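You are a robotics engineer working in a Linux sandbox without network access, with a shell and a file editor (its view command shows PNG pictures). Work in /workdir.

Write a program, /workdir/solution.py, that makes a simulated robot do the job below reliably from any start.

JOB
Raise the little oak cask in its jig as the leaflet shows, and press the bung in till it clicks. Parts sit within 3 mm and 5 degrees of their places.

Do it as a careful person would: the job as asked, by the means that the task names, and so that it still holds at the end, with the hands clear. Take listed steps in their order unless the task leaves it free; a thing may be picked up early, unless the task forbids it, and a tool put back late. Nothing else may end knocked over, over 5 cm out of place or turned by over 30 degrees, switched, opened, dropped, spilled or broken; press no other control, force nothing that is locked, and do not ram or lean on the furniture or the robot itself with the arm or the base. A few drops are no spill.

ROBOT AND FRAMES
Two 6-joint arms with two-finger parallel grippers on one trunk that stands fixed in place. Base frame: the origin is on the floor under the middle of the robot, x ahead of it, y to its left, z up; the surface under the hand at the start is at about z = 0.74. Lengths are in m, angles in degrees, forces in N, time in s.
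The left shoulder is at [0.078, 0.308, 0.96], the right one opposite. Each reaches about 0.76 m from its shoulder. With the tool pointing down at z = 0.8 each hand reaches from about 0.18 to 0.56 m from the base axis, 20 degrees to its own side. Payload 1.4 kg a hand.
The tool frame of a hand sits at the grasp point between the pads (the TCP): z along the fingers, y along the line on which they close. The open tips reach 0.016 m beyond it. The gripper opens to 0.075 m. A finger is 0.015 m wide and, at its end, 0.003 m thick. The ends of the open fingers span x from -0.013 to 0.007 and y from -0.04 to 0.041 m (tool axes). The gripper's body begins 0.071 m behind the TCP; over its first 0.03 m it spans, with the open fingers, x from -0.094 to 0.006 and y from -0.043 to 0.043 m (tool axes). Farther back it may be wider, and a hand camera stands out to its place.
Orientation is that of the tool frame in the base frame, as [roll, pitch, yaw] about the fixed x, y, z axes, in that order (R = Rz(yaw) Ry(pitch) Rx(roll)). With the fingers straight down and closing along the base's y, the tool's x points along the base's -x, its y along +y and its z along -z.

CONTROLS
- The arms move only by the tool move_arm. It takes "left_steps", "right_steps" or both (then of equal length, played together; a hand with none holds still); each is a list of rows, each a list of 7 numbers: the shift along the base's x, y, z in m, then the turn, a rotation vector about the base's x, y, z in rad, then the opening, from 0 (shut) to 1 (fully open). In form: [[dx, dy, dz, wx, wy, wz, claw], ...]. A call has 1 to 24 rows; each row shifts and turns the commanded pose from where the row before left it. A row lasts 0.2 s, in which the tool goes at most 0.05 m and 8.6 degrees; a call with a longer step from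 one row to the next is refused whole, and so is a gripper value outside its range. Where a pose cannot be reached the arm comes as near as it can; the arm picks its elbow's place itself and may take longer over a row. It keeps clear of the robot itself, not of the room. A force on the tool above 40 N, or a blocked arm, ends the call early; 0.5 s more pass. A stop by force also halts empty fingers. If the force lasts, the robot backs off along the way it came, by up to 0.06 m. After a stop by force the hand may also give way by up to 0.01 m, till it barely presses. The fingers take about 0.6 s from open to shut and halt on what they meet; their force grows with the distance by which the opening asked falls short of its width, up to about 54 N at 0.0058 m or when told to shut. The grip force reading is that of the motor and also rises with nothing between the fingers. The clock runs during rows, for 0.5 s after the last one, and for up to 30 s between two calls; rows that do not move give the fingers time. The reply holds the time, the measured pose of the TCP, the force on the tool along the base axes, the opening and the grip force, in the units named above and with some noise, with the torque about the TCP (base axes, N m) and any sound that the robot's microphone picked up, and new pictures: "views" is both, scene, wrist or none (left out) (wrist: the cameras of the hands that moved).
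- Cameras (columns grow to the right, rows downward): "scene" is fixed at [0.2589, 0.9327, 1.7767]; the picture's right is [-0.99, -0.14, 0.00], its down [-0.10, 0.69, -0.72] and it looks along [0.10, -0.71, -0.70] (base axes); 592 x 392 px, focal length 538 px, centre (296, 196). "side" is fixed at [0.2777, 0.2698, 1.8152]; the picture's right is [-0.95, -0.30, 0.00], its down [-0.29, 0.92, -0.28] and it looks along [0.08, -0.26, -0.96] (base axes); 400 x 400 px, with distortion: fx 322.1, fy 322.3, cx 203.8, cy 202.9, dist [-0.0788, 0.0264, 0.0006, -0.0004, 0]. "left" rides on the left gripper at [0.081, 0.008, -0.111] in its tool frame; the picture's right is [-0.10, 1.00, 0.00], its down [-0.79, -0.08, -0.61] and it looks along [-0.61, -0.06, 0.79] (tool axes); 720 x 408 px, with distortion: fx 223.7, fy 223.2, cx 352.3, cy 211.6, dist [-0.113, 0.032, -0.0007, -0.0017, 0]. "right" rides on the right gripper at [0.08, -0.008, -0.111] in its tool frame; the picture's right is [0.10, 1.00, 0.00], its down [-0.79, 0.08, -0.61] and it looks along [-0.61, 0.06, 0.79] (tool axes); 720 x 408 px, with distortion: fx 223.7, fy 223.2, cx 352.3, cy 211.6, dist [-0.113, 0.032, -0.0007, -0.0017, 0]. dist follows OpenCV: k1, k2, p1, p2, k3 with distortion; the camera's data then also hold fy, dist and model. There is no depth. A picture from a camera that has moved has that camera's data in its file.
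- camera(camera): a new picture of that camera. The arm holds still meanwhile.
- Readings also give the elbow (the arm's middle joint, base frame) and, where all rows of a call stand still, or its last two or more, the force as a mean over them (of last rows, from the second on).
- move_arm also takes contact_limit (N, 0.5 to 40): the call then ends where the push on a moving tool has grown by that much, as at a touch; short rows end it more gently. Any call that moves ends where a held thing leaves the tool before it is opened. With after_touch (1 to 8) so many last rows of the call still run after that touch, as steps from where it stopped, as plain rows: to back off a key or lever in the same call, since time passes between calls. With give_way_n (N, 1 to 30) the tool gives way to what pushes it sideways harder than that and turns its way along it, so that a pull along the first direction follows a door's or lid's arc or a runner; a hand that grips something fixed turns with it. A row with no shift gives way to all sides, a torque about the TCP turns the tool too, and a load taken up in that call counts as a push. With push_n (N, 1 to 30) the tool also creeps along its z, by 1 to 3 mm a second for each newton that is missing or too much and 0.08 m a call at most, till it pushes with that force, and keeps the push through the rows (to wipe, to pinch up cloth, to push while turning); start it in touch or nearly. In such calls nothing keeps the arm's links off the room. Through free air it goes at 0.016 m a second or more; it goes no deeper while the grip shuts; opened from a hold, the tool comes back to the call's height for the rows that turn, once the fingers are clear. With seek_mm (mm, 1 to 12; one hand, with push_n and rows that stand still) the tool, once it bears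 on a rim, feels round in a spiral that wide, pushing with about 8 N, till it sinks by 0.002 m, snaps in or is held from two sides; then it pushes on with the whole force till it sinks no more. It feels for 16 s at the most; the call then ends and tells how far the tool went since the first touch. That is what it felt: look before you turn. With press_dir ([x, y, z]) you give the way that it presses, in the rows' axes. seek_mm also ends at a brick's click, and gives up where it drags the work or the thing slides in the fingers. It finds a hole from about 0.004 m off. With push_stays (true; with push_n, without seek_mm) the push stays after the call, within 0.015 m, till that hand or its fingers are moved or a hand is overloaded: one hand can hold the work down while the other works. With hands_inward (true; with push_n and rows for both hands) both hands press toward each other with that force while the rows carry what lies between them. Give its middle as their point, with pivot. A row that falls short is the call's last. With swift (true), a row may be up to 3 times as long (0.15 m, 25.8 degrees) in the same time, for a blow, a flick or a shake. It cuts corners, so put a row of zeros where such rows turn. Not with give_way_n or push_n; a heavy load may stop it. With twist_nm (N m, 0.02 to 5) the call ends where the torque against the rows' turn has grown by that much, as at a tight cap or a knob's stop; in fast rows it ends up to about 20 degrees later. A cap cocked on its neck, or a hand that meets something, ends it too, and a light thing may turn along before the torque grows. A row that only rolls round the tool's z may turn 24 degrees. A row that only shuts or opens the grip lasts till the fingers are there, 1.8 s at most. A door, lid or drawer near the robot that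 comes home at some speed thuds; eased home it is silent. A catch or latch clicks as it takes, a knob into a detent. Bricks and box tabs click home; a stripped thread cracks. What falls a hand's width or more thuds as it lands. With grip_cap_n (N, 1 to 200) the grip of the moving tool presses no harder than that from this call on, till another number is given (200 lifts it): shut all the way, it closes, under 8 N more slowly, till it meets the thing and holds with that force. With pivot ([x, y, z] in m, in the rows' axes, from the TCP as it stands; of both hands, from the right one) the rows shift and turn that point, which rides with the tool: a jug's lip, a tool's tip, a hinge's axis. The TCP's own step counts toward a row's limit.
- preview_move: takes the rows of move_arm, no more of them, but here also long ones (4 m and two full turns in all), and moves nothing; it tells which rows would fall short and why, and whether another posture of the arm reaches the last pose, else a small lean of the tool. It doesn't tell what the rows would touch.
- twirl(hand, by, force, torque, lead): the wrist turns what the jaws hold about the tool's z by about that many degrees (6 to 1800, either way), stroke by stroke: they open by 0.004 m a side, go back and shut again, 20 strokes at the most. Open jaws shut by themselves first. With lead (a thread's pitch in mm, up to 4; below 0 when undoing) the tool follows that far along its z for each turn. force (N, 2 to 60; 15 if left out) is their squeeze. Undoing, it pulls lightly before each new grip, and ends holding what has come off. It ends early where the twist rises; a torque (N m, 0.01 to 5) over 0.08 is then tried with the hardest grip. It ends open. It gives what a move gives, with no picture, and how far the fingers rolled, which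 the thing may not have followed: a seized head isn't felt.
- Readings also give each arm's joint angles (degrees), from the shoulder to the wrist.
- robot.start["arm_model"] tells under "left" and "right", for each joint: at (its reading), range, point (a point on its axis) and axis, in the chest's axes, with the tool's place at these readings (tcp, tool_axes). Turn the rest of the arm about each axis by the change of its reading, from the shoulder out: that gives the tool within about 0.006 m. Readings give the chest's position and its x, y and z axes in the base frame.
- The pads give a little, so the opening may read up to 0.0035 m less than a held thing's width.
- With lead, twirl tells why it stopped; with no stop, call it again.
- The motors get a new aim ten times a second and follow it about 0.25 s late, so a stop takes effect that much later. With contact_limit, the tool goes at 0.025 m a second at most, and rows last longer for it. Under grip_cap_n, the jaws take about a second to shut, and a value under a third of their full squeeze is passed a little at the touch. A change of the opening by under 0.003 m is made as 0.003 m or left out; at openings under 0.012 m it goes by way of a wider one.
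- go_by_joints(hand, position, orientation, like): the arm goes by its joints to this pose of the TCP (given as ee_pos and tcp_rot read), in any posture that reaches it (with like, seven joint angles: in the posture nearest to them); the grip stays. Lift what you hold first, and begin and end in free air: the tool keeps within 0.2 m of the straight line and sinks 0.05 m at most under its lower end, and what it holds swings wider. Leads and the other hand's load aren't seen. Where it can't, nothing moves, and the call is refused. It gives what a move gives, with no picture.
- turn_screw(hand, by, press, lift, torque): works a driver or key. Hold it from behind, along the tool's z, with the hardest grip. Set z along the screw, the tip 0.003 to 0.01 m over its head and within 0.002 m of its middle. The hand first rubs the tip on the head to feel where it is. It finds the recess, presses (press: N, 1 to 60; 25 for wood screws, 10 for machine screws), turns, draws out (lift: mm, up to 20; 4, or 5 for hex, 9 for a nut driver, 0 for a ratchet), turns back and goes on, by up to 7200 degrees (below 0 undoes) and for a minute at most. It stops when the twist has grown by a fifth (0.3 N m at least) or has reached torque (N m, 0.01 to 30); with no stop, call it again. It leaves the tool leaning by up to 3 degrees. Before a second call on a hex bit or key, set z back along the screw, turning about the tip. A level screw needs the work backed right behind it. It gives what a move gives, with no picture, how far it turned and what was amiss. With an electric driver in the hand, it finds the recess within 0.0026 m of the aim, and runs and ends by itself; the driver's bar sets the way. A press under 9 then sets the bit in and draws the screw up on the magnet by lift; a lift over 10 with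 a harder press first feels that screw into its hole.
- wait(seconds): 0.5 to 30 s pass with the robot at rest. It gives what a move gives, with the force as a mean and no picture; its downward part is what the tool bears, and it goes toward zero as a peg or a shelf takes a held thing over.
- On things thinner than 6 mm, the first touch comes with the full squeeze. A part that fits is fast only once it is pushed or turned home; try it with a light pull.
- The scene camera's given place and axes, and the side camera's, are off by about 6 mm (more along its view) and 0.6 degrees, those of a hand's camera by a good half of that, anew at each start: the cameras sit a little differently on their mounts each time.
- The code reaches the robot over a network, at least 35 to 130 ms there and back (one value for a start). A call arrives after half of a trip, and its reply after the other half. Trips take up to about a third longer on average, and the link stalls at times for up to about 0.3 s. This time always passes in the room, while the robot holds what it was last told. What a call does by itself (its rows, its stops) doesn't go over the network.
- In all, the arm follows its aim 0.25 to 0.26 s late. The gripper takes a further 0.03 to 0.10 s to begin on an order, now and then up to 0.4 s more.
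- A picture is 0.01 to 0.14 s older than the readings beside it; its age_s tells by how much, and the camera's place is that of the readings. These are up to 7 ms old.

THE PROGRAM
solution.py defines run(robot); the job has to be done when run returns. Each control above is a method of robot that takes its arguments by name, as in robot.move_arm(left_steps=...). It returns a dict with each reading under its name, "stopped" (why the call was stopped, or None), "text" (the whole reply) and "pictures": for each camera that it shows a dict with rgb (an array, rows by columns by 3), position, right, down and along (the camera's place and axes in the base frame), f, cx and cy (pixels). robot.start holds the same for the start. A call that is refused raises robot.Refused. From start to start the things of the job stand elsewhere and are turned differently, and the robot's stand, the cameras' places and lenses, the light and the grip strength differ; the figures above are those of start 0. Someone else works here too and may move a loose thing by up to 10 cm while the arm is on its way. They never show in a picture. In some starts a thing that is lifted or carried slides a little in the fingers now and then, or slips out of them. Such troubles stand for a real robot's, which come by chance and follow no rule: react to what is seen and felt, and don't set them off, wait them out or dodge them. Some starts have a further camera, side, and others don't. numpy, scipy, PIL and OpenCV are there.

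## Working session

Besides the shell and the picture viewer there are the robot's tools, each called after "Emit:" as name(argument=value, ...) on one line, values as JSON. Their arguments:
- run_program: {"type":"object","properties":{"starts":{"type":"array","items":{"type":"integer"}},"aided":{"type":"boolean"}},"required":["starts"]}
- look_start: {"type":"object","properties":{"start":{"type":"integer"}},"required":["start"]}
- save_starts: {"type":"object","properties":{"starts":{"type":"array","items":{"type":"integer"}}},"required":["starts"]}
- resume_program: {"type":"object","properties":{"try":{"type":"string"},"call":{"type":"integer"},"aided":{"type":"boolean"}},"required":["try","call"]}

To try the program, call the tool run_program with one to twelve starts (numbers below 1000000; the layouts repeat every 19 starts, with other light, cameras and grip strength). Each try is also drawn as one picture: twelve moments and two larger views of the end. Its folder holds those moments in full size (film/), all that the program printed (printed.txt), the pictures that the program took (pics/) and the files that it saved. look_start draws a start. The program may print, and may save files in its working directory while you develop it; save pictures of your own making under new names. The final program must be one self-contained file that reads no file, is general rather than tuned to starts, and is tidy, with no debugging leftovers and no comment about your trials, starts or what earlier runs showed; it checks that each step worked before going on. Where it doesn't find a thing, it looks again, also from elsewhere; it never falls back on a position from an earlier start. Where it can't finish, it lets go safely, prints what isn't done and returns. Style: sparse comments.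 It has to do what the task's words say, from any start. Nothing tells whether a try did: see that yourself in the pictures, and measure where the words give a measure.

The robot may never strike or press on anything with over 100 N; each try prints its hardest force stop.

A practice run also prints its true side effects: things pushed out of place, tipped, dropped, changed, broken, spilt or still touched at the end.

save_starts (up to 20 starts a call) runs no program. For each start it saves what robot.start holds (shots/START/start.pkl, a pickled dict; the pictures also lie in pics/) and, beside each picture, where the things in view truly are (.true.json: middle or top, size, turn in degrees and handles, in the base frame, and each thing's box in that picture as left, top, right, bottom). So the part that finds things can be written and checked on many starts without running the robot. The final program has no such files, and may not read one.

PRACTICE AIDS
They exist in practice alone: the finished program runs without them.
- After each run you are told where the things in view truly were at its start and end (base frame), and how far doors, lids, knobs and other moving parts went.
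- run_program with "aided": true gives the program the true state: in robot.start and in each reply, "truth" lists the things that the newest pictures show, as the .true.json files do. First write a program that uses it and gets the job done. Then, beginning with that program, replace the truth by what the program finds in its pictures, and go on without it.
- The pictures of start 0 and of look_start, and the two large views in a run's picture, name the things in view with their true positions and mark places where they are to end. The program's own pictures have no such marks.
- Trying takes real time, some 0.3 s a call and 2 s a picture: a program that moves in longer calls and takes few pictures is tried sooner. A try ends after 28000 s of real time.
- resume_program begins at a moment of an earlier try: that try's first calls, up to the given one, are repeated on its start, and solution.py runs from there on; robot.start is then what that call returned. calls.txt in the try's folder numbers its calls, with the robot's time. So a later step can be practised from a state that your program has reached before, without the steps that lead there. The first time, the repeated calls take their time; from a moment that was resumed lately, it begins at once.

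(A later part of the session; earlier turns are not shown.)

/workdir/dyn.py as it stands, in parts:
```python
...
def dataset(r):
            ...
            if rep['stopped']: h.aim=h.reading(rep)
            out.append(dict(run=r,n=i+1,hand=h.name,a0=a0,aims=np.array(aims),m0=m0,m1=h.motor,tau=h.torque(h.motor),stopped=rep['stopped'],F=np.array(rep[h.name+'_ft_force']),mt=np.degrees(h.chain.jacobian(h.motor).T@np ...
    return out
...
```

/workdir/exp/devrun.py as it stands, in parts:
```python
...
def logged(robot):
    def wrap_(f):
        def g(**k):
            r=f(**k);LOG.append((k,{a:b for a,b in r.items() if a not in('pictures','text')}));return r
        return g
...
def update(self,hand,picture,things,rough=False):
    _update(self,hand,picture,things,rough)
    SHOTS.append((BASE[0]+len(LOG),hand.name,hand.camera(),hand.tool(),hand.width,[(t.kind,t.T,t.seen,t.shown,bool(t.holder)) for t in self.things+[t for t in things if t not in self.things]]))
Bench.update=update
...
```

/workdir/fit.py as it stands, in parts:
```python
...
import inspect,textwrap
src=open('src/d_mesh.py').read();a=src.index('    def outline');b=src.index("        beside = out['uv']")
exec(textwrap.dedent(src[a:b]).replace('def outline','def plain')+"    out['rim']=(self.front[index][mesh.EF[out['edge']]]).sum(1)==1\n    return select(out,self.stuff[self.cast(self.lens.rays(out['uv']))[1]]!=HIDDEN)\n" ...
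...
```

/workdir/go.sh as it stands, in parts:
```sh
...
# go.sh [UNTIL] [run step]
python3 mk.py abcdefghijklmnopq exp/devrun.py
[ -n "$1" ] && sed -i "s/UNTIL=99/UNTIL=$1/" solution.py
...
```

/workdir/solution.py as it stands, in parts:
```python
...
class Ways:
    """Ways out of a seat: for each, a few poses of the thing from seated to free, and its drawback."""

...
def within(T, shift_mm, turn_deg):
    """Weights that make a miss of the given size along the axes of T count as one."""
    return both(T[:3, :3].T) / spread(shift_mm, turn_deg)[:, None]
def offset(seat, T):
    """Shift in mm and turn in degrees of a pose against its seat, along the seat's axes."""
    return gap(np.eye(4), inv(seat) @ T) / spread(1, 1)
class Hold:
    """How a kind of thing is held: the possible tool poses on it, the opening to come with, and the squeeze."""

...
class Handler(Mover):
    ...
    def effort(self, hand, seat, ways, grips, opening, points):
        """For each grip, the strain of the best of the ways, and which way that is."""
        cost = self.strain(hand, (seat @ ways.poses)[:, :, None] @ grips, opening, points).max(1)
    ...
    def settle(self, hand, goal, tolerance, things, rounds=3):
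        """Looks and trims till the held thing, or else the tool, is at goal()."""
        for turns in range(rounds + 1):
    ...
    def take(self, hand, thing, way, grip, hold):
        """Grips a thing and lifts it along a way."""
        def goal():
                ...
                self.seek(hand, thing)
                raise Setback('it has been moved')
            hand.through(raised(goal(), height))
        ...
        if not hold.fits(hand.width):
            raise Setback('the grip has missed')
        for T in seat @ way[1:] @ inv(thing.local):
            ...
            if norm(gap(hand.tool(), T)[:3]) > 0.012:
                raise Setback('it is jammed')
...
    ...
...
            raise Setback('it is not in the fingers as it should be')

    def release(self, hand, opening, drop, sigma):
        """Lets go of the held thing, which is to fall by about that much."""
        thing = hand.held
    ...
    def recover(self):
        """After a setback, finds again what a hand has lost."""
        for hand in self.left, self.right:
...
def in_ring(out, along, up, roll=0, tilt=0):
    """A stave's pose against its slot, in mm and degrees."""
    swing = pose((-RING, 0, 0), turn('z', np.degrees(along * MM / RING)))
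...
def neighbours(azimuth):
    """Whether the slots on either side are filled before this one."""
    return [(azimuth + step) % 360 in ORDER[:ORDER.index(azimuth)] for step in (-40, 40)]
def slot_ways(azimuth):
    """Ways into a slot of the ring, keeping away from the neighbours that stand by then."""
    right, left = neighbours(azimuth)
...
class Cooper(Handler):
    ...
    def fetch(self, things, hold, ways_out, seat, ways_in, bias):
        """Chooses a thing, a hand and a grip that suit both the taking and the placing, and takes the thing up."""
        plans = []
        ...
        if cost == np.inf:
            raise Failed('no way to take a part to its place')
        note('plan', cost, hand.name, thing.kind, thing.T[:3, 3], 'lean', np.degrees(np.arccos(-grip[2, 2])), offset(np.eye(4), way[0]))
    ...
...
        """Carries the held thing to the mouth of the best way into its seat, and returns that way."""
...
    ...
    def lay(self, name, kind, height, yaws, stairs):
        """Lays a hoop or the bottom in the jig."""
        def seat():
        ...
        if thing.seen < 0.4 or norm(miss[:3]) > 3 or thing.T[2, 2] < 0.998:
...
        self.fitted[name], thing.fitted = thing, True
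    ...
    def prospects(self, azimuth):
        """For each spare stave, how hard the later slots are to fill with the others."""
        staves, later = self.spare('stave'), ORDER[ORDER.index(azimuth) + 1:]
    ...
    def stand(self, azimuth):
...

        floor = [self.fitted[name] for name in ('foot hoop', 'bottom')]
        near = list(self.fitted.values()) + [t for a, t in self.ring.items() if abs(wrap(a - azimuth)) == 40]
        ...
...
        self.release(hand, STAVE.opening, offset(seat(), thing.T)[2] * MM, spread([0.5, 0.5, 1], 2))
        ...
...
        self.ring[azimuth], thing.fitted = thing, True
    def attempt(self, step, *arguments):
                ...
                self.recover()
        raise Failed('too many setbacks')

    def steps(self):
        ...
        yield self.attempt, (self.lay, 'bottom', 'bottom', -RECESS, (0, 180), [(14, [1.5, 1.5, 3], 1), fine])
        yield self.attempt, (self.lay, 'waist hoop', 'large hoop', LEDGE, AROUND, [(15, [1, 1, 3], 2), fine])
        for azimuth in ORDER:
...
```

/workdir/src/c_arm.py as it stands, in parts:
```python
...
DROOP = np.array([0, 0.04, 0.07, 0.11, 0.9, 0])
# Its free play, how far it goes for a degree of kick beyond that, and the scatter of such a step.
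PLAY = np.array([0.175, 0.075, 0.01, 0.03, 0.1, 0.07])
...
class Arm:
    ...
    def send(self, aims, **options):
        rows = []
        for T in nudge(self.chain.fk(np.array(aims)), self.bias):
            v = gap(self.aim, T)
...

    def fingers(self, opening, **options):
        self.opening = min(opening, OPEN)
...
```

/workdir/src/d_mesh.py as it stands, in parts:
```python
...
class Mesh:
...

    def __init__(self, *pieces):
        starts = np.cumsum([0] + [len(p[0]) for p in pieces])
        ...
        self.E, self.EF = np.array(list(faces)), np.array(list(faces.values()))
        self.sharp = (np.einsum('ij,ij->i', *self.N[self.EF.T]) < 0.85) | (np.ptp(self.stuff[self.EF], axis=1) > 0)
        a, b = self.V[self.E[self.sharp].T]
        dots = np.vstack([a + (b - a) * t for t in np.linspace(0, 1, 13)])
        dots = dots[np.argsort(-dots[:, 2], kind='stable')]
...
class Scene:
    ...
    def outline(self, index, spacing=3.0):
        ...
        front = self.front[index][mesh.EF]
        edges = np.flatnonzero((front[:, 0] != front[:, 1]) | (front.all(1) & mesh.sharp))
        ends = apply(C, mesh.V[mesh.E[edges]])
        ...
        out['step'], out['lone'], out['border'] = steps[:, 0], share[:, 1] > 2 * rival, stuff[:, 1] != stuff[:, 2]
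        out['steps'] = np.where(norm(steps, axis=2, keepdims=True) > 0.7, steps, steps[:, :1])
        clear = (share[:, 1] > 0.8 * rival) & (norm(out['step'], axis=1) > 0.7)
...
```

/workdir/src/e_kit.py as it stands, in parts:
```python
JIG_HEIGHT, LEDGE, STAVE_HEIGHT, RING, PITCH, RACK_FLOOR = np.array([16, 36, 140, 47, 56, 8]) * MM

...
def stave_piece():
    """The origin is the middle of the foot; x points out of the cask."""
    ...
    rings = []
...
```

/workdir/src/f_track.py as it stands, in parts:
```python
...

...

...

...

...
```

View /workdir/v/a.png

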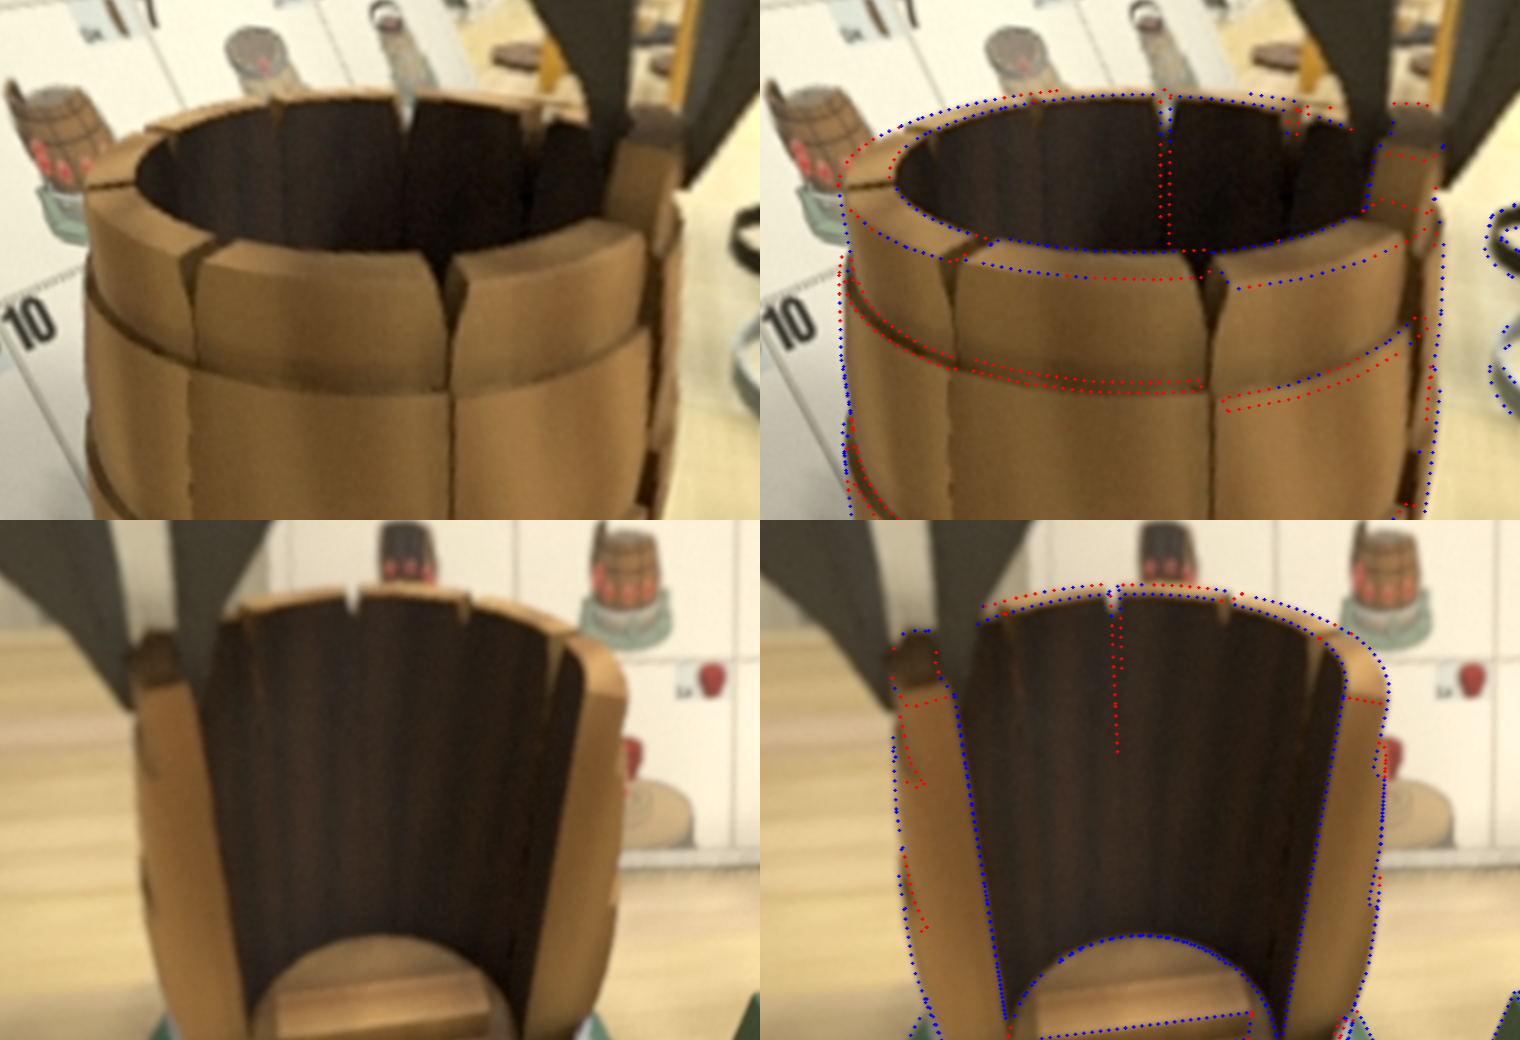

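```bash
cd /workdir; export OMP_NUM_THREADS=1; cp -r src src_old2; python3 - <<'E'
def sub(p,*pairs):
    s=open(p).read()
    for a,b in pairs:
        assert a in s,(p,a)
        s=s.replace(a,b)
    open(p,'w').write(s)
sub('src/c_arm.py',
("""        for T in nudge(self.chain.fk(np.array(aims)), self.bias):""",
"""        aims = np.clip(aims, *(self.chain.range + (0.3, -0.3)).T)
        aims[:, 2] = np.maximum(aims[:, 2], 22)
        for T in nudge(self.chain.fk(aims), self.bias):"""),
("""    def fingers(self""","""    def bear(self, at, *forces):
        \"\"\"Presses straight down at a point with these forces in turn, by leading each joint as far as its share needs.\"\"\"
        lever = np.degrees(-self.chain.jacobian(self.motor, at)[2])
        self.send([self.motor + self.lead(self.motor, np.clip(lever / 0.05, -1, 1)) + lever * force / STIFFNESS
                   for force in forces])

    def fingers(self"""),
("# Its free play,","STIFFNESS = np.radians([80, 80, 80, 10, 10, 10])\n# Its free play,"))
sub('src/d_mesh.py',
("def __init__(self, *pieces):","def __init__(self, *pieces, creases=True):"),
("""        self.sharp = (np.einsum('ij,ij->i', *self.N[self.EF.T]) < 0.85) | (np.ptp(self.stuff[self.EF], axis=1) > 0)
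        a, b = self.V[self.E[self.sharp].T]
""","""        sharp, border = np.einsum('ij,ij->i', *self.N[self.EF.T]) < 0.85, np.ptp(self.stuff[self.EF], axis=1) > 0
        self.drawn = border | (sharp & creases)
        a, b = self.V[self.E[sharp | border].T]
"""),
("front.all(1) & mesh.sharp","front.all(1) & mesh.drawn"),
("""        out['steps'] = np.where(""","""        mirrored = steps[:, :1] * np.where((stuff == BLACK).any(1)[:, None, None], (1, 0, 0), 1)
        steps = np.concatenate([steps, mirrored], 1)
        out['steps'] = np.where("""))
sub('src/e_kit.py',
("""    levels = [(0, 50.9, 2), (8, 51, 0), (15.8, 51, 0), (15.85, 53.4, 0), (33, 55.8, 0), (50, 56.2, 0),
              (50.05, 58.4, 0), (70, 59.7, 0), (90, 58.4, 0), (90.05, 56.2, 0), (107, 55.8, 0), (124.15, 53.4, 0),
              (124.2, 51, 0), (140, 51, 0)]
""","""    half = [(0, 51, 2), (8, 51, 0), (15.8, 51, 0), (15.85, 53.4, 0), (33, 55.8, 0), (50, 56.2, 0), (50.05, 58.4, 0)]
    levels = half + [(70, 59.7, 0)] + [(140 - z, outer, inset) for z, outer, inset in half[::-1]]
"""),
("Mesh(stave_piece())","Mesh(stave_piece(), creases=False)"))
s=open('src/f_track.py').read();a=s.index('class Thing:');b=s.index('class Fingers:')
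s=s[:a]+'''class Thing:
    """A part or fixture. Its pose is kept in the frame of what carries it: a hand, the jig or else the room."""

    def __init__(self, est, kind, T, sigma):
        self.est, self.kind, self.mesh = est, kind, MESH[kind]
        self.rest, self.carrier, self.play, self.at = T, None, None, est.add(sigma)
        self.seen, self.shown = 0.0, 0

    @property
    def held(self):
        return isinstance(self.carrier, Arm)

    @property
    def frame(self):
        return self.carrier.T if self.carrier else np.eye(4)

    @property
    def local(self):
        return nudge(self.rest, self.est.x[self.at])

    @property
    def T(self):
        return self.frame @ self.local

    def put(self, T, sigma, carrier=None, follows=None):
        """Sets the pose; its error may follow the motion of something in the room."""
        A = 0 if follows is None else inv(at_origin(T[:3, 3])) @ follows
        self.carrier, self.play = carrier, None
        self.rest = inv(self.frame) @ T
        self.est.reset(self.at, sigma, A)

    def seat(self, T, play, carrier):
        """Takes it to lie in a seat, which it can leave only by the given play."""
        self.put(T, play, carrier)
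        self.play = play

    def shake(self, sigma):
        """Allows for its having moved: about its origin, or while it is held about the pads and the tool's axes."""
        B = at_origin(-self.local[:3, 3] * self.held) * sigma
        self.est.P[self.at, self.at] += B @ B.T

    def stir(self):
        """Allows for what it may have done between two pictures."""
        if self.play is not None:
            self.est.fade(self.at, np.full(6, 0.9), self.play)
        else:
            self.shake(spread(0.15, 0.3) if self.held else spread([0.4, 0.4, 0.1], 0.3))

    def motion(self):
        J = self.carrier.motion() if self.carrier else np.zeros((6, len(self.est.x)))
        J[:, self.at] = at_origin(self.T[:3, 3]) @ both(self.frame[:3, :3])
        return J


'''+s[b:]
open('src/f_track.py','w').write(s)
sub('src/g_hand.py',("""    def solve(self, T):""","""    T = property(tool)

    def solve(self, T):"""))
sub('src/i_bench.py',
("thing.shake(spread(0.15, 0.3) if thing.holder else spread([0.4, 0.4, 0.1], 0.3))","thing.stir()"),
("if thing.holder else spread(2, 3)","if thing.held else spread(2, 3)"),
("if not other.holder:","if not other.held:"),
("t.kind not in LOOSE or t.fitted or","t.kind not in LOOSE or t.carrier or"))
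sub('src/j_move.py',("not t.holder","not t.held"))
sub('exp/devrun.py',("bool(t.holder)","t.held"),("if a not in('pictures','text')}","if a not in('pictures','text') or a=='text' and('click' in b or 'thud' in b or 'push_n' in k)}"))
E
cat > src/k_grip.py <<'E'
class Ways:
    """Ways out of a seat: for each, a few poses of the thing from seated to free, and its drawback."""

    def __init__(self, poses, drawback=0):
        self.poses, self.drawback = np.array(poses), np.zeros(len(poses)) + drawback


def level_ways(yaws, *heights):
    return Ways([[pose((0, 0, h * MM), turn('z', yaw)) for h in heights] for yaw in yaws])


def within(T, shift_mm, turn_deg):
    """Weights that make a miss of the given size along the axes of T count as one."""
    return both(T[:3, :3].T) / spread(shift_mm, turn_deg)[:, None]


def offset(seat, T):
    """Shift in mm and turn in degrees of a pose against its seat, along the seat's axes."""
    return gap(np.eye(4), inv(seat) @ T) / spread(1, 1)


def slant(seat, T):
    return np.degrees(np.arccos(min(seat[:3, 2] @ T[:3, 2], 1)))


class Hold:
    """How a kind of thing is held: the possible tool poses on it, the opening to come with, and the squeeze."""

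    def __init__(self, grips, drawback, opening, width, force, leeway=2):
        self.grips, self.drawback = np.array(grips), np.array(drawback)
        self.opening, self.width, self.force, self.leeway = opening * MM, width * MM, force, leeway

    def fits(self, width):
        return abs(width - self.width) < min(0.0035, 0.85 * self.width)


class Handler(Mover):
    """Takes things up, sets them down and presses on them."""

    def effort(self, hand, seat, ways, grips, opening, points):
        """For each grip, the strain of the best of the ways, and which way that is."""
        cost = self.strain(hand, (seat @ ways.poses)[:, :, None] @ grips, opening, points).max(1)
        cost += ways.drawback[:, None]
        return cost.min(0), cost.argmin(0)

    def settle(self, hand, goal, tolerance, things, rounds=3):
        """Looks and trims till the held thing, or else the tool, is at goal()."""
        for turns in range(rounds + 1):
            self.watch(hand, *things)
            if turns == rounds or not hand.trim(goal(), tolerance, hand.held.local if hand.held else np.eye(4)):
                return

    def lower(self, hand, goal, stairs, things=()):
        """Brings the held thing down to goal(stair) stair by stair, setting it right on each."""
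        thing = hand.held
        for stair, tolerance, rounds in stairs:
            if norm(gap(thing.T, goal(stair))[:3]) > 0.014:
                hand.through(goal(stair) @ inv(thing.local))
            self.settle(hand, lambda: goal(stair), within(goal(stair), tolerance, [1.3, 1.3, 2]), things, rounds)
            note('stair', stair, offset(goal(stair), thing.T), thing.seen)
            self.make_sure(hand)

    def take(self, hand, thing, way, grip, hold):
        """Grips a thing and lifts it along a way."""
        hand.opening = hold.opening
        self.travel(hand, thing.T @ way[2] @ grip)
        self.watch(hand, thing)
        for T, tolerance, rounds in (way[1], [4, 4, 6], 1), (way[0], [1.8, 1.8, hold.leeway], 3):
            if thing.seen < 0.4:
                hand.through(thing.T @ way[2] @ grip)
                self.seek(hand, thing)
                raise Setback('it has been moved')
            hand.through(thing.T @ T @ grip)
            self.settle(hand, lambda: thing.T @ T @ grip, within(thing.T, tolerance, 2.5), [thing], rounds)
        miss = offset(hand.T, thing.T @ way[0] @ grip) * [1, 0, 1, 0, 1, 0]
        if norm(miss[:3]) > 2 + hold.leeway:
            hand.through(thing.T @ way[2] @ grip)
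            raise Setback('the fingers do not get to their place')
        hand.relax()
        hand.fingers(0, grip_cap_n=hold.force)
        hand.fingers(0)
        note('grip', thing.kind, miss, hand.width)
        hand.held, hand.hold, thing.home = thing, hold, thing.T
        thing.put(hand.T @ twist(miss * spread(1, 1)) @ inv(grip), np.zeros(6), hand)
        thing.shake(spread([1.5, 0.7, 1], [1.5, 1.5, 2]))
        if not hold.fits(hand.width):
            raise Setback('the grip has missed')
        for T in thing.home @ way[1 if thing.kind == 'stave' else 2:] @ inv(thing.local):
            hand.through(T)
            if norm(gap(hand.T, T)[:3]) > 0.012:
                hand.through(thing.home @ way[0] @ inv(thing.local))
                self.release(hand, 0, spread(2, 2))
                hand.through(T)
                raise Setback('it is jammed')
        self.check(hand)

    def check(self, hand):
        thing = hand.held
        thing.shake(spread(0.5, 1))
        self.watch(hand)
        note('held', thing.kind, thing.seen, thing.shown, hand.width, gap(np.eye(4), inv(thing.local)) / spread(1, 1))
        self.make_sure(hand)

    def make_sure(self, hand):
        if not hand.hold.fits(hand.width) or hand.held.seen < 0.35:
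            raise Setback('it is not in the fingers as it should be')

    def release(self, hand, drop, sigma):
        """Lets go of the held thing, which is to fall by about that much."""
        thing = hand.held
        hand.relax()
        hand.fingers(hand.hold.opening)
        T, motion = raised(thing.T, -drop), thing.motion()
        hand.held = None
        thing.put(T, sigma, follows=motion)

    def touch(self, spot, yaws, things):
        """Sets the shut fingertips just above a spot, given by spot(), and returns the hand."""
        tips = np.array([grasp(np.zeros(3), yaw, lean, 0) for yaw, lean in box(yaws, range(15, 51, 5))])
        ways, hands = level_ways([0], 5, 30), [self.left, self.right]
        cost = np.array([self.effort(h, pose(spot()), ways, tips, 0, self.obstacles())[0] for h in hands])
        if cost.min() == np.inf:
            raise Failed('a part that has to be pressed is out of reach')
        hand, tip = hands[cost.min(1).argmin()], tips[cost.min(0).argmin()]
        note('touch', hand.name, cost.min(), np.degrees(np.arccos(-tip[2, 2])))
        self.park(self.other(hand))
        hand.fingers(0, grip_cap_n=54)
        self.travel(hand, raised(pose(spot()), 0.025) @ tip)
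        self.watch(hand, *things)
        hand.through(raised(pose(spot()), 0.006) @ tip)
        self.settle(hand, lambda: raised(pose(spot()), 0.003) @ tip, within(np.eye(4), [1, 1, 2.5], 4), things, 2)
        return hand

    def recover(self):
        """After a setback, finds again what a hand has lost."""
        for hand in self.left, self.right:
            thing = hand.held
            if thing and not hand.hold.fits(hand.width):
                self.release(hand, 0, spread(5, 5))
                hand.through(raised(hand.T, 0.04))
                note('dropped', thing.kind, thing.T[:3, 3] * 1000, thing.home[:3, 3] * 1000)
                thing.put(thing.home, spread([3, 3, 0.2], [1, 1, 4]))
                self.seek(hand, thing)
            elif thing:
                hand.through(raised(hand.T, 0.03))
E
cat > src/l_job.py <<'E'
AROUND = range(0, 360, 10)
ORDER = [20, 60, 340, 300, 260, 100, 220, 140, 180]
# Height of each part's seat above the jig's floor, in mm.
SEATS = {'foot hoop': 0, 'bottom': -4, 'waist hoop': 36, 'chest hoop': 90, 'top hoop': 124, 'head': 132}
FLAT_PLAY, STAVE_PLAY = spread([0.9, 0.9, 0.1], [0.1, 0.1, 1.5]), spread([1, 1, 0.1], [1, 1, 2])


def pinch(radius, height, depth, leeway=2):
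    options = box((90, -90), range(10, 51, 5))
    return Hold([grasp((radius * MM, 0, height * MM), side, lean, depth * MM) for side, lean in options],
                0.1 * ((options[:, 1] - 25) / 20) ** 2, 20, 1.2, 54, leeway)


def across(top, depth, opening, width, force, leans, sides=(90, -90)):
    options = box(sides, leans)
    return Hold([grasp(np.array(top) * MM, side, lean, depth * MM) for side, lean in options],
                0.1 * ((options[:, 1] - 25) / 20) ** 2, opening, width, force)


STAVE = across((-0.6, 0, 140), 13, 28, 8.7, 35, range(20, 55, 3))
PARTS = {
    'foot hoop': ('small hoop', pinch(53, 16, 11)),
    'bottom': ('bottom', across((0, 0, 34), 11, 75, 63, 30, range(10, 51, 5), (0, 180))),
    'waist hoop': ('large hoop', pinch(58, 14, 9.5)),
    'chest hoop': ('large hoop', pinch(58, 14, 6, 1)),
    'top hoop': ('small hoop', pinch(53, 16, 6, 1)),
    'head': ('head', across((0, 0, 29), 11, 60, 39.3, 30, range(15, 46, 5))),
    'bung': ('bung', across((0, 0, 28), 9, 50, 26.4, 15, range(20, 46, 5))),
}


def about(point_mm, R):
    return pose(np.array(point_mm) * MM, R) @ pose(-np.array(point_mm) * MM)


def rack_ways():
    """A stave jams if its top is pulled aside before it has risen; the pads alone may be askew."""
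    tilts = {(-1.5, -1, 0): 0, (-1.2, 1, 6): 0.2}
    options = list(product(tilts, (0, 3, 6, 9)))
    return Ways([[pose((0, 0, h * MM), turn('y', tilt)) @ about((0, 0, 134), turn('y', askew))
                  for h, tilt in zip((0, 22, 55), row)] for row, askew in options],
                [tilts[row] + (askew / 7) ** 2 for row, askew in options])


def in_ring(out, along, up, roll=0, tilt=0):
    """A stave's pose against its slot, in mm and degrees."""
    swing = pose((-RING, 0, 0), turn('z', np.degrees(along * MM / RING)))
    return swing @ pose((RING + out * MM, 0, up * MM), turn('xy', (-roll, tilt)))


def neighbours(azimuth):
    """Whether the slots on either side are filled before this one."""
    return [(azimuth + step) % 360 in ORDER[:ORDER.index(azimuth)] for step in (-40, 40)]


def slot_ways(azimuth):
    """Ways into a slot of the ring, keeping away from the neighbours that stand by then."""
    right, left = neighbours(azimuth)
    away, last = right - left, right and left
    sides = [-1, 0, 1] if not (right or left) else sorted({0, away})
    rolls = sorted({(s * a + 0.4 * away, s * b) for s in sides for a, b in ((0, 0), (0, 7), (2, 10), (4, 14), (6, 16))})
    tilts = [(0.3, 3), (0.3, 7)] if last else [(0, 0), (0, 6), (-1.5, -4)] + [(-3, -9)] * (not away)
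    poses, drawback = [], []
    for (roll, high_roll), (tilt, high_tilt) in product(rolls, tilts):
        roll -= away * 0.36 * min(tilt, 0)
        poses.append([in_ring(0, 0, 5, roll, tilt),
                      in_ring(1 if last else -1, 3 * away, 24, roll + 0.15 * (high_roll - roll), tilt + last),
                      in_ring(4 if last else -2, 9 * away, 62, high_roll, high_tilt)])
        drawback.append((roll / 6) ** 2 + (tilt / 4) ** 2 + (abs(high_roll) + abs(high_tilt)) / 150)
    return Ways(poses, drawback)


class Cooper(Handler):
    def __init__(self, robot):
        super().__init__(robot)
        self.fitted, self.ring = {}, {}

    @property
    def jig(self):
        return self.all('jig')[0]

    def spare(self, kind):
        return [thing for thing in self.all(kind) if not thing.carrier]

    def seat(self, name):
        if name == 'bung':
            return self.fitted['head'].T @ pose((0, 0, 0.014))
        return self.jig.T @ pose((0, 0, SEATS[name] * MM))

    def fetch(self, things, hold, ways_out, seat, ways_in, bias=lambda thing: 0):
        """Chooses a thing, a hand and a grip that suit both the taking and the placing, and takes the thing up."""
        plans = []
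        for hand in self.left, self.right:
            if hand.held:
                return hand
            placing = self.effort(hand, seat, ways_in, hold.grips, hold.opening, self.obstacles())[0] + hold.drawback
            grips = hold.grips[np.isfinite(placing)]
            for thing in things if len(grips) else []:
                taking, ways = self.effort(hand, thing.T, ways_out, grips, hold.opening, self.obstacles(thing))
                cost = taking + placing[np.isfinite(placing)] + bias(thing)
                plans.append((cost.min(), hand, thing, ways_out.poses[ways[cost.argmin()]], grips[cost.argmin()]))
        cost, hand, thing, way, grip = min(plans, key=lambda plan: plan[0], default=[np.inf] * 5)
        if cost == np.inf:
            raise Failed('no way to take a part to its place')
        note('plan', cost, hand.name, thing.kind, thing.T[:2, 3] * 1000, 'lean', np.degrees(np.arccos(-grip[2, 2])), offset(np.eye(4), way[0])[3:])
        self.park(self.other(hand))
        self.take(hand, thing, way, grip, hold)
        return hand

    def bring(self, hand, seat, ways):
        """Carries the held thing to the mouth of the best way into its seat, and returns that way."""
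        thing, hold, way = hand.held, hand.hold, None
        for _ in range(3):
            cost, best = self.effort(hand, seat(), ways, inv(thing.local)[None], hold.opening, self.obstacles())
            if way is not None and cost > 0.7 * self.effort(
                    hand, seat(), Ways([way]), inv(thing.local)[None], hold.opening, self.obstacles())[0] - 0.3:
                break
            way = ways.poses[best[0]]
            note('way', cost, *[offset(np.eye(4), T)[3:] for T in way], hand.solve(seat() @ way @ inv(thing.local))[:, 2])
            self.travel(hand, seat() @ way[-1] @ inv(thing.local))
            self.check(hand)
        return way

    def carry(self, name, lowest, highest):
        """Takes a round part and holds it above its seat. Returns the hand and the turn that the part is to have."""
        (kind, hold), yaws = PARTS[name], (0, 180) if name == 'bottom' else AROUND
        ways = level_ways(yaws, lowest, (lowest + highest) / 2, highest)
        hand = self.fetch(self.spare(kind), hold, level_ways(yaws, 0, 18, 45), self.seat(name), ways,
                          lambda thing: name in ('foot hoop', 'waist hoop') and thing.T[1, 3] < 0)
        return hand, pose(R=self.bring(hand, lambda: self.seat(name), ways)[0, :3, :3])

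    def let_go(self, hand, seat, play, rise, things=()):
        """Lets the held part fall into its seat and looks at it there."""
        thing = hand.held
        self.release(hand, 0, play)
        thing.seat(seat, play, self.jig)
        hand.through(raised(hand.T, rise))
        self.watch(hand, thing, *things)
        note('let go', thing.kind, thing.seen, thing.shown, offset(seat, thing.T))
        return thing

    def lay(self, name, stairs):
        """Lays a hoop or the bottom in the jig."""
        hand, yaw = self.carry(name, 2, stairs[0][0] + 20)
        self.lower(hand, lambda up: self.seat(name) @ raised(yaw, up * MM), stairs)
        thing = self.fitted[name] = self.let_go(hand, self.seat(name) @ yaw, FLAT_PLAY, 0.035 + stairs[0][0] * MM / 2)
        if not self.sits(name):
            raise Failed(f'the {name} does not lie in its place')

    def sits(self, name):
        thing, seat = self.fitted[name], self.seat(name)
        miss = offset(seat, thing.T)
        return thing.seen > 0.45 and norm(miss[:2]) < 3 and abs(miss[2]) < 1.6 and slant(seat, thing.T) < 2

    def slot(self, azimuth):
        return self.jig.T @ pose(polar(RING, azimuth), turn('z', azimuth))

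    def prospects(self, azimuth):
        """For each spare stave, how hard the later slots are to fill with the others."""
        staves, later = self.spare('stave'), ORDER[ORDER.index(azimuth) + 1:]
        cost, points = np.full((len(later), len(staves)), 3.0), crust([self.jig])
        for hand in self.left, self.right:
            taking = np.array([self.effort(hand, t.T, rack_ways(), STAVE.grips, 0.02, points)[0] for t in staves])
            for row, slot in zip(cost, later):
                placing = self.effort(hand, self.slot(slot), slot_ways(slot), STAVE.grips, 0.02, points)[0]
                row[:] = np.minimum(row, (taking + placing).min(1))
        others = (np.delete(cost, k, 1) for k in range(len(staves)))
        return {t: rest[linear_sum_assignment(rest)].sum() for t, rest in zip(staves, others)}

    def stand(self, azimuth):
        def seat():
            return self.slot(azimuth)

        def groove():
            hoop, bottom = (offset(seat(), t.T)[0] + RING / MM for t in floor)
            return seat() @ in_ring(min((hoop + bottom) / 2 + 0.2, hoop + 0.5), -0.2 * wrap(azimuth) / 40, 0)

        floor = [self.fitted[name] for name in ('foot hoop', 'bottom')]
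        near = list(self.fitted.values()) + [t for a, t in self.ring.items() if abs(wrap(a - azimuth)) == 40]
        ways, away = slot_ways(azimuth), -np.diff(np.array(neighbours(azimuth), int))[0]
        prospects = {} if self.left.held or self.right.held else self.prospects(azimuth)
        hand = self.fetch(self.spare('stave'), STAVE, rack_ways(), seat(), ways, prospects.get)
        thing = hand.held
        way = self.bring(hand, seat, ways)
        hand.through(groove() @ way[1] @ inv(thing.local))
        self.lower(hand, lambda up: groove() @ in_ring(0, 0.8 * away * (up > 10), up - 5) @ way[0],
                   [(21, [0.7, 1, 2.5], 3), (13, [1, 1.3, 2.5], 1), (6, [1.2, 1, 3], 1)], near)
        note('floor', offset(seat(), groove())[:2], *[offset(self.jig.T, t.T)[:3] for t in self.fitted.values()])
        if offset(seat(), thing.T)[2] > 13:
            raise Setback('the stave does not go into the groove')
        self.ring[azimuth] = self.let_go(hand, groove(), STAVE_PLAY, 0.022, near)
        if thing.seen < 0.4 or abs(offset(seat(), thing.T)[2]) > 10:
            raise Failed('a stave does not stand in its place')

    def girth(self, height, radius):
        """Points on the outside of the staves at that height, in the jig's frame."""
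        arc = np.array([polar(radius, a) + (0, 0, height) for a in (-13, 13)]) * MM - (RING, 0, 0)
        return np.vstack([apply(inv(self.jig.T) @ self.ring[a].T, arc) for a in sorted(self.ring)]) * (1, 1, 0)

    def crown(self, height=140, radius=51):
        """Level pose on the staves' tops, in the middle of the smallest circle round them at that height, and its radius."""
        middles = box(np.arange(-4, 4.1, 0.1), np.arange(-4, 4.1, 0.1), [0]) * MM
        radii = cdist(middles, self.girth(height, radius)) / MM
        best = np.exp((radii - radius) / 0.7).sum(1).argmin()
        return self.jig.T @ pose(middles[best] + (0, 0, STAVE_HEIGHT)), radii[best].max()

    def leans(self, tag):
        note('leans', tag, norm(self.girth(140, 51), axis=1).reshape(-1, 2).mean(1) / MM - 51, offset(self.jig.T, self.crown()[0])[:2],
             self.crown()[1], self.crown(124, 53.4)[1], np.array([self.ring[a].seen for a in sorted(self.ring)]))

    def hoop(self, name):
        """Slips a hoop over the staves' tops, its far side first, and lets it fall onto its ledge."""
        def goal(stair):
            out, up, tilt = stair
            return self.crown()[0] @ yaw @ pose((out * MM, 0, up * MM)) @ about((55, 0, 0), turn('y', -tilt))

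        staves = list(self.ring.values())
        hand, yaw = self.carry(name, 137 - SEATS[name], 165 - SEATS[name])
        for _ in range(2):
            self.watch(hand, *staves)
        self.leans('before')
        if name == 'chest hoop':
            self.lower(hand, goal, [((0, 5, 0), [1, 1, 2.5], 2), ((0, -5, 0), [1, 1, 1.5], 2)], staves)
            self.leans('around')
            for _ in range(5):
                if self.crown(124, 53.4)[1] < 55.8:
                    break
                points = self.girth(140, 51).reshape(-1, 2, 3).mean(1)
                worst = points[norm(points, axis=1).argmax()]
                aside = self.jig.T @ pose(-worst / norm(worst) * 0.0055 + (0, 0, STAVE_HEIGHT - 0.005)) @ yaw
                self.lower(hand, lambda _: aside, [(0, [1, 1, 1.5], 1)], staves)
                self.leans('pushed')
            self.lower(hand, goal, [((0.8, -6, 0), [0.8, 0.8, 1.5], 2)], staves)
        else:
            self.lower(hand, goal, [((-1.5, 9, 3), [0.8, 0.7, 2], 2), ((-1.5, 2.5, 3), [0.8, 0.6, 1.3], 2),
                                    ((1.5, 2, 3), [0.8, 0.6, 1.3], 2), ((0.8, -4, 1.5), [0.8, 0.8, 1.5], 2),
                                    ((0.3, -7, 0.5), [1, 1, 1.5], 1)], staves)
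        self.leans('last')
        self.fitted[name] = self.let_go(hand, self.seat(name) @ yaw, FLAT_PLAY, 0.03, staves)
        self.bed(hand, name, 58 if name == 'chest hoop' else 53.5, 14 if name == 'chest hoop' else 16)

    def examine(self, hand, name):
        """Looks at a part on the cask from farther off, and finds out how it lies if it is not in its seat."""
        thing, seat = self.fitted[name], self.seat(name)
        self.view(hand, seat[:3, 3] + (0, 0, 0.02), 0.17, 90 * (seat[1, 3] - hand.chain.point[0, 1]), 45)
        picture = self.watch(hand, thing, *self.ring.values())
        if thing.seen < 0.65:
            room = (140 - SEATS[name]) / 2 if name in SEATS else 4
            thing.put(seat @ pose((0, 0, room * MM), thing.local[:3, :3]), spread([1.5, 1.5, 0.7 * room], [4, 4, 0]), self.jig)
            self.update(hand, picture, [thing], rough=True)
        note('examined', name, thing.seen, thing.shown, offset(seat, thing.T)[:3], slant(seat, thing.T))
        self.leans('examined')

    def bed(self, hand, name, radius, height):
        """Presses a part that hangs askew at its highest point, stroking outwards, till it sits."""
        def spot():
            return thing.T[:3, 3] + thing.T[:3, 2] * height * MM + out * radius * MM

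        thing = self.fitted[name]
        for _ in range(4):
            self.examine(hand, name)
            if self.sits(name):
                thing.seat(thing.T, FLAT_PLAY, self.jig)
                return
            out = np.array([0, 0, 1]) - thing.T[:3, 2] * thing.T[2, 2]
            out /= norm(out)
            bearing = np.degrees(np.arctan2(out[1], out[0]))
            hand = self.touch(spot, bearing + np.array([-120, -90, -60, 60, 90, 120]), [thing])
            hand.through(raised(hand.T, -0.01), pose(polar(0.004 * (name != 'head'), bearing)) @ raised(hand.T, -0.018))
            hand.through(raised(hand.T, 0.045))
        raise Failed(f'the {name} does not sit in its place')

    def close(self):
        """Lays the head in the cask's mouth."""
        staves = list(self.ring.values())
        hand, yaw = self.carry('head', 2, 32)
        self.lower(hand, lambda up: self.crown()[0] @ raised(yaw, (up - 8) * MM),
                   [(13, [1, 1, 2.5], 2), (4, [1, 1, 2], 1)], staves + [self.fitted['top hoop']])
        self.fitted['head'] = self.let_go(hand, self.crown()[0] @ raised(yaw, -0.008), FLAT_PLAY, 0.03)
        self.bed(hand, 'head', 16, 29)

    def stop(self):
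        """Sets the bung in its hole."""
        head = self.fitted['head']
        hand, yaw = self.carry('bung', 6, 40)
        self.lower(hand, lambda up: self.seat('bung') @ raised(yaw, up * MM),
                   [(20, [1, 1, 2.5], 2), (10, [1.2, 1.2, 2], 1)], [head])
        self.fitted['bung'] = self.let_go(hand, raised(self.seat('bung'), 0.005) @ yaw, spread([1, 1, 3], [3, 3, 0]), 0.03, [head])

    def drive(self):
        """Presses the bung in till it clicks."""
        bung, head = self.fitted['bung'], self.fitted['head']
        hand = self.touch(lambda: apply(bung.T, (0, 0, 0.0276)), range(-90, 91, 15), [bung, head])
        note('bung', offset(self.seat('bung'), bung.T))
        hand.through(raised(hand.T, -0.006))
        tip = apply(hand.chain.fk(hand.motor), (0, 0, 0.016))
        for force in range(5, 36, 5):
            hand.bear(tip, force - 3, force - 1, force, force)
            note('press', force, hand.reply[hand.name + '_ft_force'], hand.T[:3, 3] * 1000, hand.motor, 'click' in hand.reply['text'])
            if 'click' in hand.reply['text']:
                break
        hand.bear(tip, force / 2, 0)
        hand.through(raised(hand.T, 0.035))
        self.watch(hand, bung, head)
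        self.examine(hand, 'bung')
        self.park(hand)

    def attempt(self, step, *arguments):
        for _ in range(4):
            try:
                return step(*arguments)
            except (Halted, Setback) as trouble:
                note('setback', str(trouble))
                self.recover()
        raise Failed('too many setbacks')

    def steps(self):
        yield self.survey, ()
        fine = 3, [0.6, 0.6, 2.5], 2
        yield self.attempt, (self.lay, 'foot hoop', [(48, [2, 2, 5], 1), (17, [1, 1, 3], 2), fine])
        yield self.attempt, (self.lay, 'bottom', [(14, [1.5, 1.5, 3], 1), fine])
        yield self.attempt, (self.lay, 'waist hoop', [(15, [1, 1, 3], 2), fine])
        for azimuth in ORDER:
            yield self.attempt, (self.stand, azimuth)
        yield self.attempt, (self.hoop, 'chest hoop')
        yield self.attempt, (self.hoop, 'top hoop')
        yield self.attempt, (self.close,)
        yield self.attempt, (self.stop,)
        yield self.attempt, (self.drive,)
E
sed -i 's/^JIG_HEIGHT, LEDGE, STAVE_HEIGHT, RING, PITCH, RACK_FLOOR = np.array(\[16, 36, 140, 47, 56, 8\])/JIG_HEIGHT, STAVE_HEIGHT, RING, PITCH, RACK_FLOOR = np.array([16, 140, 47, 56, 8])/' src/e_kit.py
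cat fake.py; cat > t7.py <<'E'
from world import *
np.set_printoptions(precision=1)
class Stop(Exception): pass
class Dry(Cooper):
    def park(s,h): pass
    def take(s,hand,thing,way,grip,hold):
        s.plan=(hand,thing,way,grip);hand.held,hand.hold=thing,hold;s.qs=hand.solve(thing.T@way@grip);thing.put(hand.T@inv(grip),np.zeros(6),hand)
    def bring(s,hand,seat,ways):
        thing=hand.held;c,k=s.effort(hand,seat(),ways,inv(thing.local)[None],hand.hold.opening,s.obstacles());w=ways.poses[k[0]]
        print('      ->',c,[offset(np.eye(4),T)[3:].round(0).tolist() for T in w[::2]],'J3',hand.solve(seat()@w@inv(thing.local))[:,2].round(0),'pick J3',s.qs[:,2].round(0),'J4',s.qs[:,3].round(0))
        hand.held=None;thing.seat(seat(),np.zeros(6),s.jig);raise Stop
def note(*a): print(*['%.2f'%v if isinstance(v,float) else v for v in a],end=' ')
import dev;dev.note=note
for dx,j4,j6 in eval(sys.argv[1]):
    print('=====',dx);b=make(int(sys.argv[2]),Dry,dx=dx,j4=j4,j6=j6)
    for f,a in list(b.steps())[1:-1]:
        f,a=a[0],a[1:];print(a[:1],end=' ')
        try: f(*a)
        except Stop: pass
        except Failed: print('FAILED');continue
        if f==b.stand: b.ring[a[0]]=b.plan[1]
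        else: b.fitted[a[0] if a else 'head' if f==b.close else 'bung']=b.plan[1]
    tips=np.array([grasp(np.zeros(3),y,l,0) for y,l in box(range(-90,91,15),range(15,51,5))])
    print('press',[b.effort(h,pose(apply(b.seat('bung'),(0,0,.033))),level_ways([0],5,30),tips,0,b.obstacles())[0].min() for h in (b.left,b.right)])
E
time python3 t7.py "[(-.03,-7,0),(.025,6,0)]" 0
```

```text
# kinematics-only stand-in for the robot, to catch mistakes before a real try
from dev import *
class Fake:
    class Refused(Exception): pass
    def __init__(s,i):
        s.start=load(i);s.last=dict(s.start);s.T={h:pose(s.start[h+'_ee_pos'],turn('xyz',s.start[h+'_tcp_rot'])) for h in('left','right')};s.n=0
    def move_arm(s,**k):
        s.n+=1;s.last=dict(s.last)
        for h in s.T:
            for r in k.get(h+'_steps',[]): s.T[h]=nudge(s.T[h],np.array(r[:6]));s.last[h+'_width']=r[6]*.075
            s.last[h+'_ee_pos']=s.T[h][:3,3].copy();s.last[h+'_tcp_rot']=Rot.from_matrix(s.T[h][:3,:3]).as_euler('xyz',degrees=True)
        return s.last
    def camera(s,camera): return s.last
    def wait(s,**k): return s.last
    go_by_joints=wait
===== -0.03
('foot hoop',) plan 0.02 right small hoop [384. 156.] lean 25.00 [  0.   0. 140.]       -> [0.] [[0.0, 0.0, 160.0], [0.0, 0.0, 160.0]] J3 [64. 61. 57.] pick J3 [53. 52. 49.] J4 [43. 46. 50.]
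('bottom',) plan 0.04 right bottom [376.  26.] lean 30.00 [0. 0. 0.]       -> [0.] [[0.0, 0.0, 0.0], [0.0, 0.0, 0.0]] J3 [59. 57. 56.] pick J3 [89. 88. 86.] J4 [35. 38. 43.]
('waist hoop',) plan 0.04 left large hoop [423. 306.] lean 35.00 [  -0.   -0. -100.]       -> [0.] [[-0.0, -0.0, -150.0], [-0.0, -0.0, -150.0]] J3 [55. 53. 50.] pick J3 [133. 132. 131.] J4 [-8. -4.  3.]
(20,) plan 11.74 left stave [510.4 316. ] lean 44.00 [0.  4.8 0. ]       -> [1.9] [[-4.0, -3.0, -0.0], [-14.0, -9.0, -1.0]] J3 [30. 34. 69.] pick J3 [53. 56. 65.] J4 [85. 85. 81.]
(60,) plan 7.83 left stave [510.4 260. ] lean 35.00 [0.  7.8 0. ]       -> [0.4] [[-2.0, 0.0, 0.0], [-10.0, -1.0, 11.0]] J3 [39. 42. 62.] pick J3 [55. 58. 66.] J4 [84. 83. 79.]
(340,) plan 5.21 right stave [ 510.4 -360. ] lean 44.00 [0.  4.8 0. ]       -> [0.3] [[1.0, -1.0, 0.0], [-0.0, -4.0, -11.0]] J3 [39. 41. 48.] pick J3 [59. 62. 71.] J4 [77. 77. 73.]
(300,) plan 3.72 right stave [ 510.4 -304. ] lean 29.00 [0.  4.8 0. ]       -> [0.1] [[0.0, 0.0, 0.0], [7.0, -1.0, -11.0]] J3 [40. 43. 61.] pick J3 [56. 59. 68.] J4 [81. 80. 76.]
(260,) plan 2.52 left stave [510.4 148. ] lean 50.00 [ 0.  -1.2  0. ]       -> [0.] [[0.0, 0.0, 0.0], [0.0, 0.0, -11.0]] J3 [45. 47. 45.] pick J3 [54. 58. 67.] J4 [75. 73. 68.]
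(100,) plan 2.10 right stave [ 510.4 -192. ] lean 38.00 [0.  1.8 0. ]       -> [0.] [[-0.0, 0.0, 0.0], [0.0, 0.0, 11.0]] J3 [57. 56. 50.] pick J3 [55. 59. 68.] J4 [77. 76. 71.]
(220,) plan 1.66 left stave [510.4 204. ] lean 38.00 [0.  1.8 0. ]       -> [0.1] [[0.0, 0.0, 0.0], [7.0, -1.0, -11.0]] J3 [44. 44. 57.] pick J3 [55. 58. 67.] J4 [78. 77. 72.]
(140,) plan 1.06 right stave [ 510.4 -248. ] lean 29.00 [0.  1.8 0. ]       -> [0.1] [[-0.0, 0.0, 0.0], [-1.0, 6.0, 11.0]] J3 [53. 48. 48.] pick J3 [52. 55. 65.] J4 [82. 81. 76.]
(180,) plan 0.45 left stave [510.4  92. ] lean 47.00 [ 0.  -1.5  0. ]       -> [0.1] [[0.0, 0.0, 0.0], [0.0, 7.0, 0.0]] J3 [43. 43. 56.] pick J3 [51. 48. 42.] J4 [70. 74. 79.]
('chest hoop',) plan 0.01 right large hoop [ 415. -259.] lean 30.00 [  0.   0. 110.]       -> [0.] [[0.0, 0.0, 140.0], [0.0, 0.0, 140.0]] J3 [54. 51. 46.] pick J3 [128. 128. 126.] J4 [ 1.  5. 12.]
('top hoop',) plan 0.02 right small hoop [ 386. -436.] lean 30.00 [  -0.   -0. -120.]       -> [0.] [[-0.0, -0.0, -90.0], [-0.0, -0.0, -90.0]] J3 [53. 49. 44.] pick J3 [130. 129. 128.] J4 [ 1.  5. 11.]
() plan 0.03 right head [ 413. -118.] lean 35.00 [  0.   0. -70.]       -> [0.] [[0.0, 0.0, -60.0], [0.0, 0.0, -60.0]] J3 [56. 52. 48.] pick J3 [122. 122. 120.] J4 [-1.  3.  9.]
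() plan 0.06 right bung [ 482. -475.] lean 40.00 [  -0.   -0. -140.]       -> [0.] [[0.0, 0.0, -60.0], [0.0, 0.0, -60.0]] J3 [64. 60. 56.] pick J3 [111. 111. 109.] J4 [-2.  1.  6.]
press [np.float64(0.0003507169127329109), np.float64(0.0002862861314422073)]
===== 0.025
('foot hoop',) plan 0.01 left small hoop [384. 156.] lean 25.00 [  -0.   -0. -140.]       -> [0.] [[-0.0, -0.0, -160.0], [-0.0, -0.0, -160.0]] J3 [60. 57. 53.] pick J3 [137. 136. 134.] J4 [-10.  -5.   2.]
('bottom',) plan 0.04 right bottom [376.  26.] lean 25.00 [0. 0. 0.]       -> [0.] [[0.0, 0.0, 0.0], [0.0, 0.0, 0.0]] J3 [73. 72. 70.] pick J3 [96. 95. 93.] J4 [24. 27. 32.]
('waist hoop',) plan 0.01 left large hoop [423. 306.] lean 25.00 [  -0.   -0. -100.]       -> [0.] [[-0.0, -0.0, -150.0], [-0.0, -0.0, -150.0]] J3 [56. 54. 51.] pick J3 [136. 135. 133.] J4 [-9. -5.  2.]
(20,) plan 1.24 left stave [510.4 316. ] lean 44.00 [0.  1.5 0. ]       -> [0.1] [[0.0, 0.0, 0.0], [-7.0, 0.0, 0.0]] J3 [47. 47. 58.] pick J3 [73. 70. 66.] J4 [68. 71. 77.]
(60,) plan 0.89 right stave [510.4  92. ] lean 50.00 [ 0.  -1.5  0. ]       -> [0.1] [[-0.0, 0.0, 0.0], [0.0, 0.0, 11.0]] J3 [46. 51. 55.] pick J3 [56. 54. 49.] J4 [32. 35. 41.]
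(340,) plan 0.64 right stave [ 510.4 -360. ] lean 35.00 [ 0.  -1.5  0. ]       -> [0.] [[0.0, 0.0, 0.0], [0.0, 0.0, -11.0]] J3 [51. 51. 48.] pick J3 [73. 70. 66.] J4 [64. 67. 73.]
(300,) plan 0.51 right stave [ 510.4 -304. ] lean 26.00 [ 0.  -1.5  0. ]       -> [0.] [[0.0, 0.0, 0.0], [0.0, 0.0, -11.0]] J3 [64. 61. 52.] pick J3 [70. 67. 62.] J4 [68. 71. 77.]
(260,) plan 0.50 left stave [510.4 148. ] lean 41.00 [ 0.  -1.5  0. ]       -> [0.] [[0.0, 0.0, 0.0], [0.0, 0.0, -11.0]] J3 [48. 48. 44.] pick J3 [76. 74. 70.] J4 [53. 56. 61.]
(100,) plan 0.35 right stave [ 510.4 -192. ] lean 29.00 [ 0.  -1.5  0. ]       -> [0.] [[-0.0, 0.0, 0.0], [0.0, 0.0, 11.0]] J3 [60. 58. 52.] pick J3 [72. 70. 65.] J4 [60. 63. 69.]
(220,) plan 0.30 left stave [510.4 204. ] lean 35.00 [ 0.  -1.5  0. ]       -> [0.] [[0.0, 0.0, 0.0], [0.0, 0.0, -11.0]] J3 [62. 59. 47.] pick J3 [74. 71. 67.] J4 [60. 64. 69.]
(140,) plan 0.20 right stave [ 510.4 -248. ] lean 23.00 [ 0.  -1.5  0. ]       -> [0.] [[-0.0, 0.0, 0.0], [0.0, 0.0, 11.0]] J3 [65. 61. 49.] pick J3 [72. 69. 64.] J4 [64. 67. 73.]
(180,) plan 0.15 left stave [510.4 260. ] lean 32.00 [ 0.  -1.5  0. ]       -> [0.1] [[0.0, 0.0, 0.0], [0.0, 3.0, 0.0]] J3 [49. 48. 43.] pick J3 [72. 69. 64.] J4 [66. 69. 75.]
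('chest hoop',) plan 0.00 right large hoop [ 415. -259.] lean 25.00 [  0.   0. 110.]       -> [0.] [[0.0, 0.0, 130.0], [0.0, 0.0, 130.0]] J3 [63. 60. 56.] pick J3 [136. 135. 133.] J4 [-8. -4.  3.]
('top hoop',) plan 0.00 right small hoop [ 386. -436.] lean 25.00 [  -0.   -0. -120.]       -> [0.] [[0.0, 0.0, -70.0], [0.0, 0.0, -70.0]] J3 [61. 58. 54.] pick J3 [137. 136. 134.] J4 [-8. -4.  3.]
() plan 0.00 right head [ 413. -118.] lean 25.00 [  0.   0. -70.]       -> [0.] [[0.0, 0.0, -60.0], [0.0, 0.0, -60.0]] J3 [57. 53. 48.] pick J3 [124. 123. 121.] J4 [-2.  2.  8.]
() plan 0.01 right bung [ 482. -475.] lean 30.00 [ 0.  0. 30.]       -> [0.] [[0.0, 0.0, 120.0], [0.0, 0.0, 120.0]] J3 [65. 60. 55.] pick J3 [114. 113. 111.] J4 [-3.  0.  6.]
press [np.float64(0.0007949976519748979), np.float64(3.4011256758495836e-05)]
real	0m11.104s
user	0m10.747s
sys	0m0.164s
```

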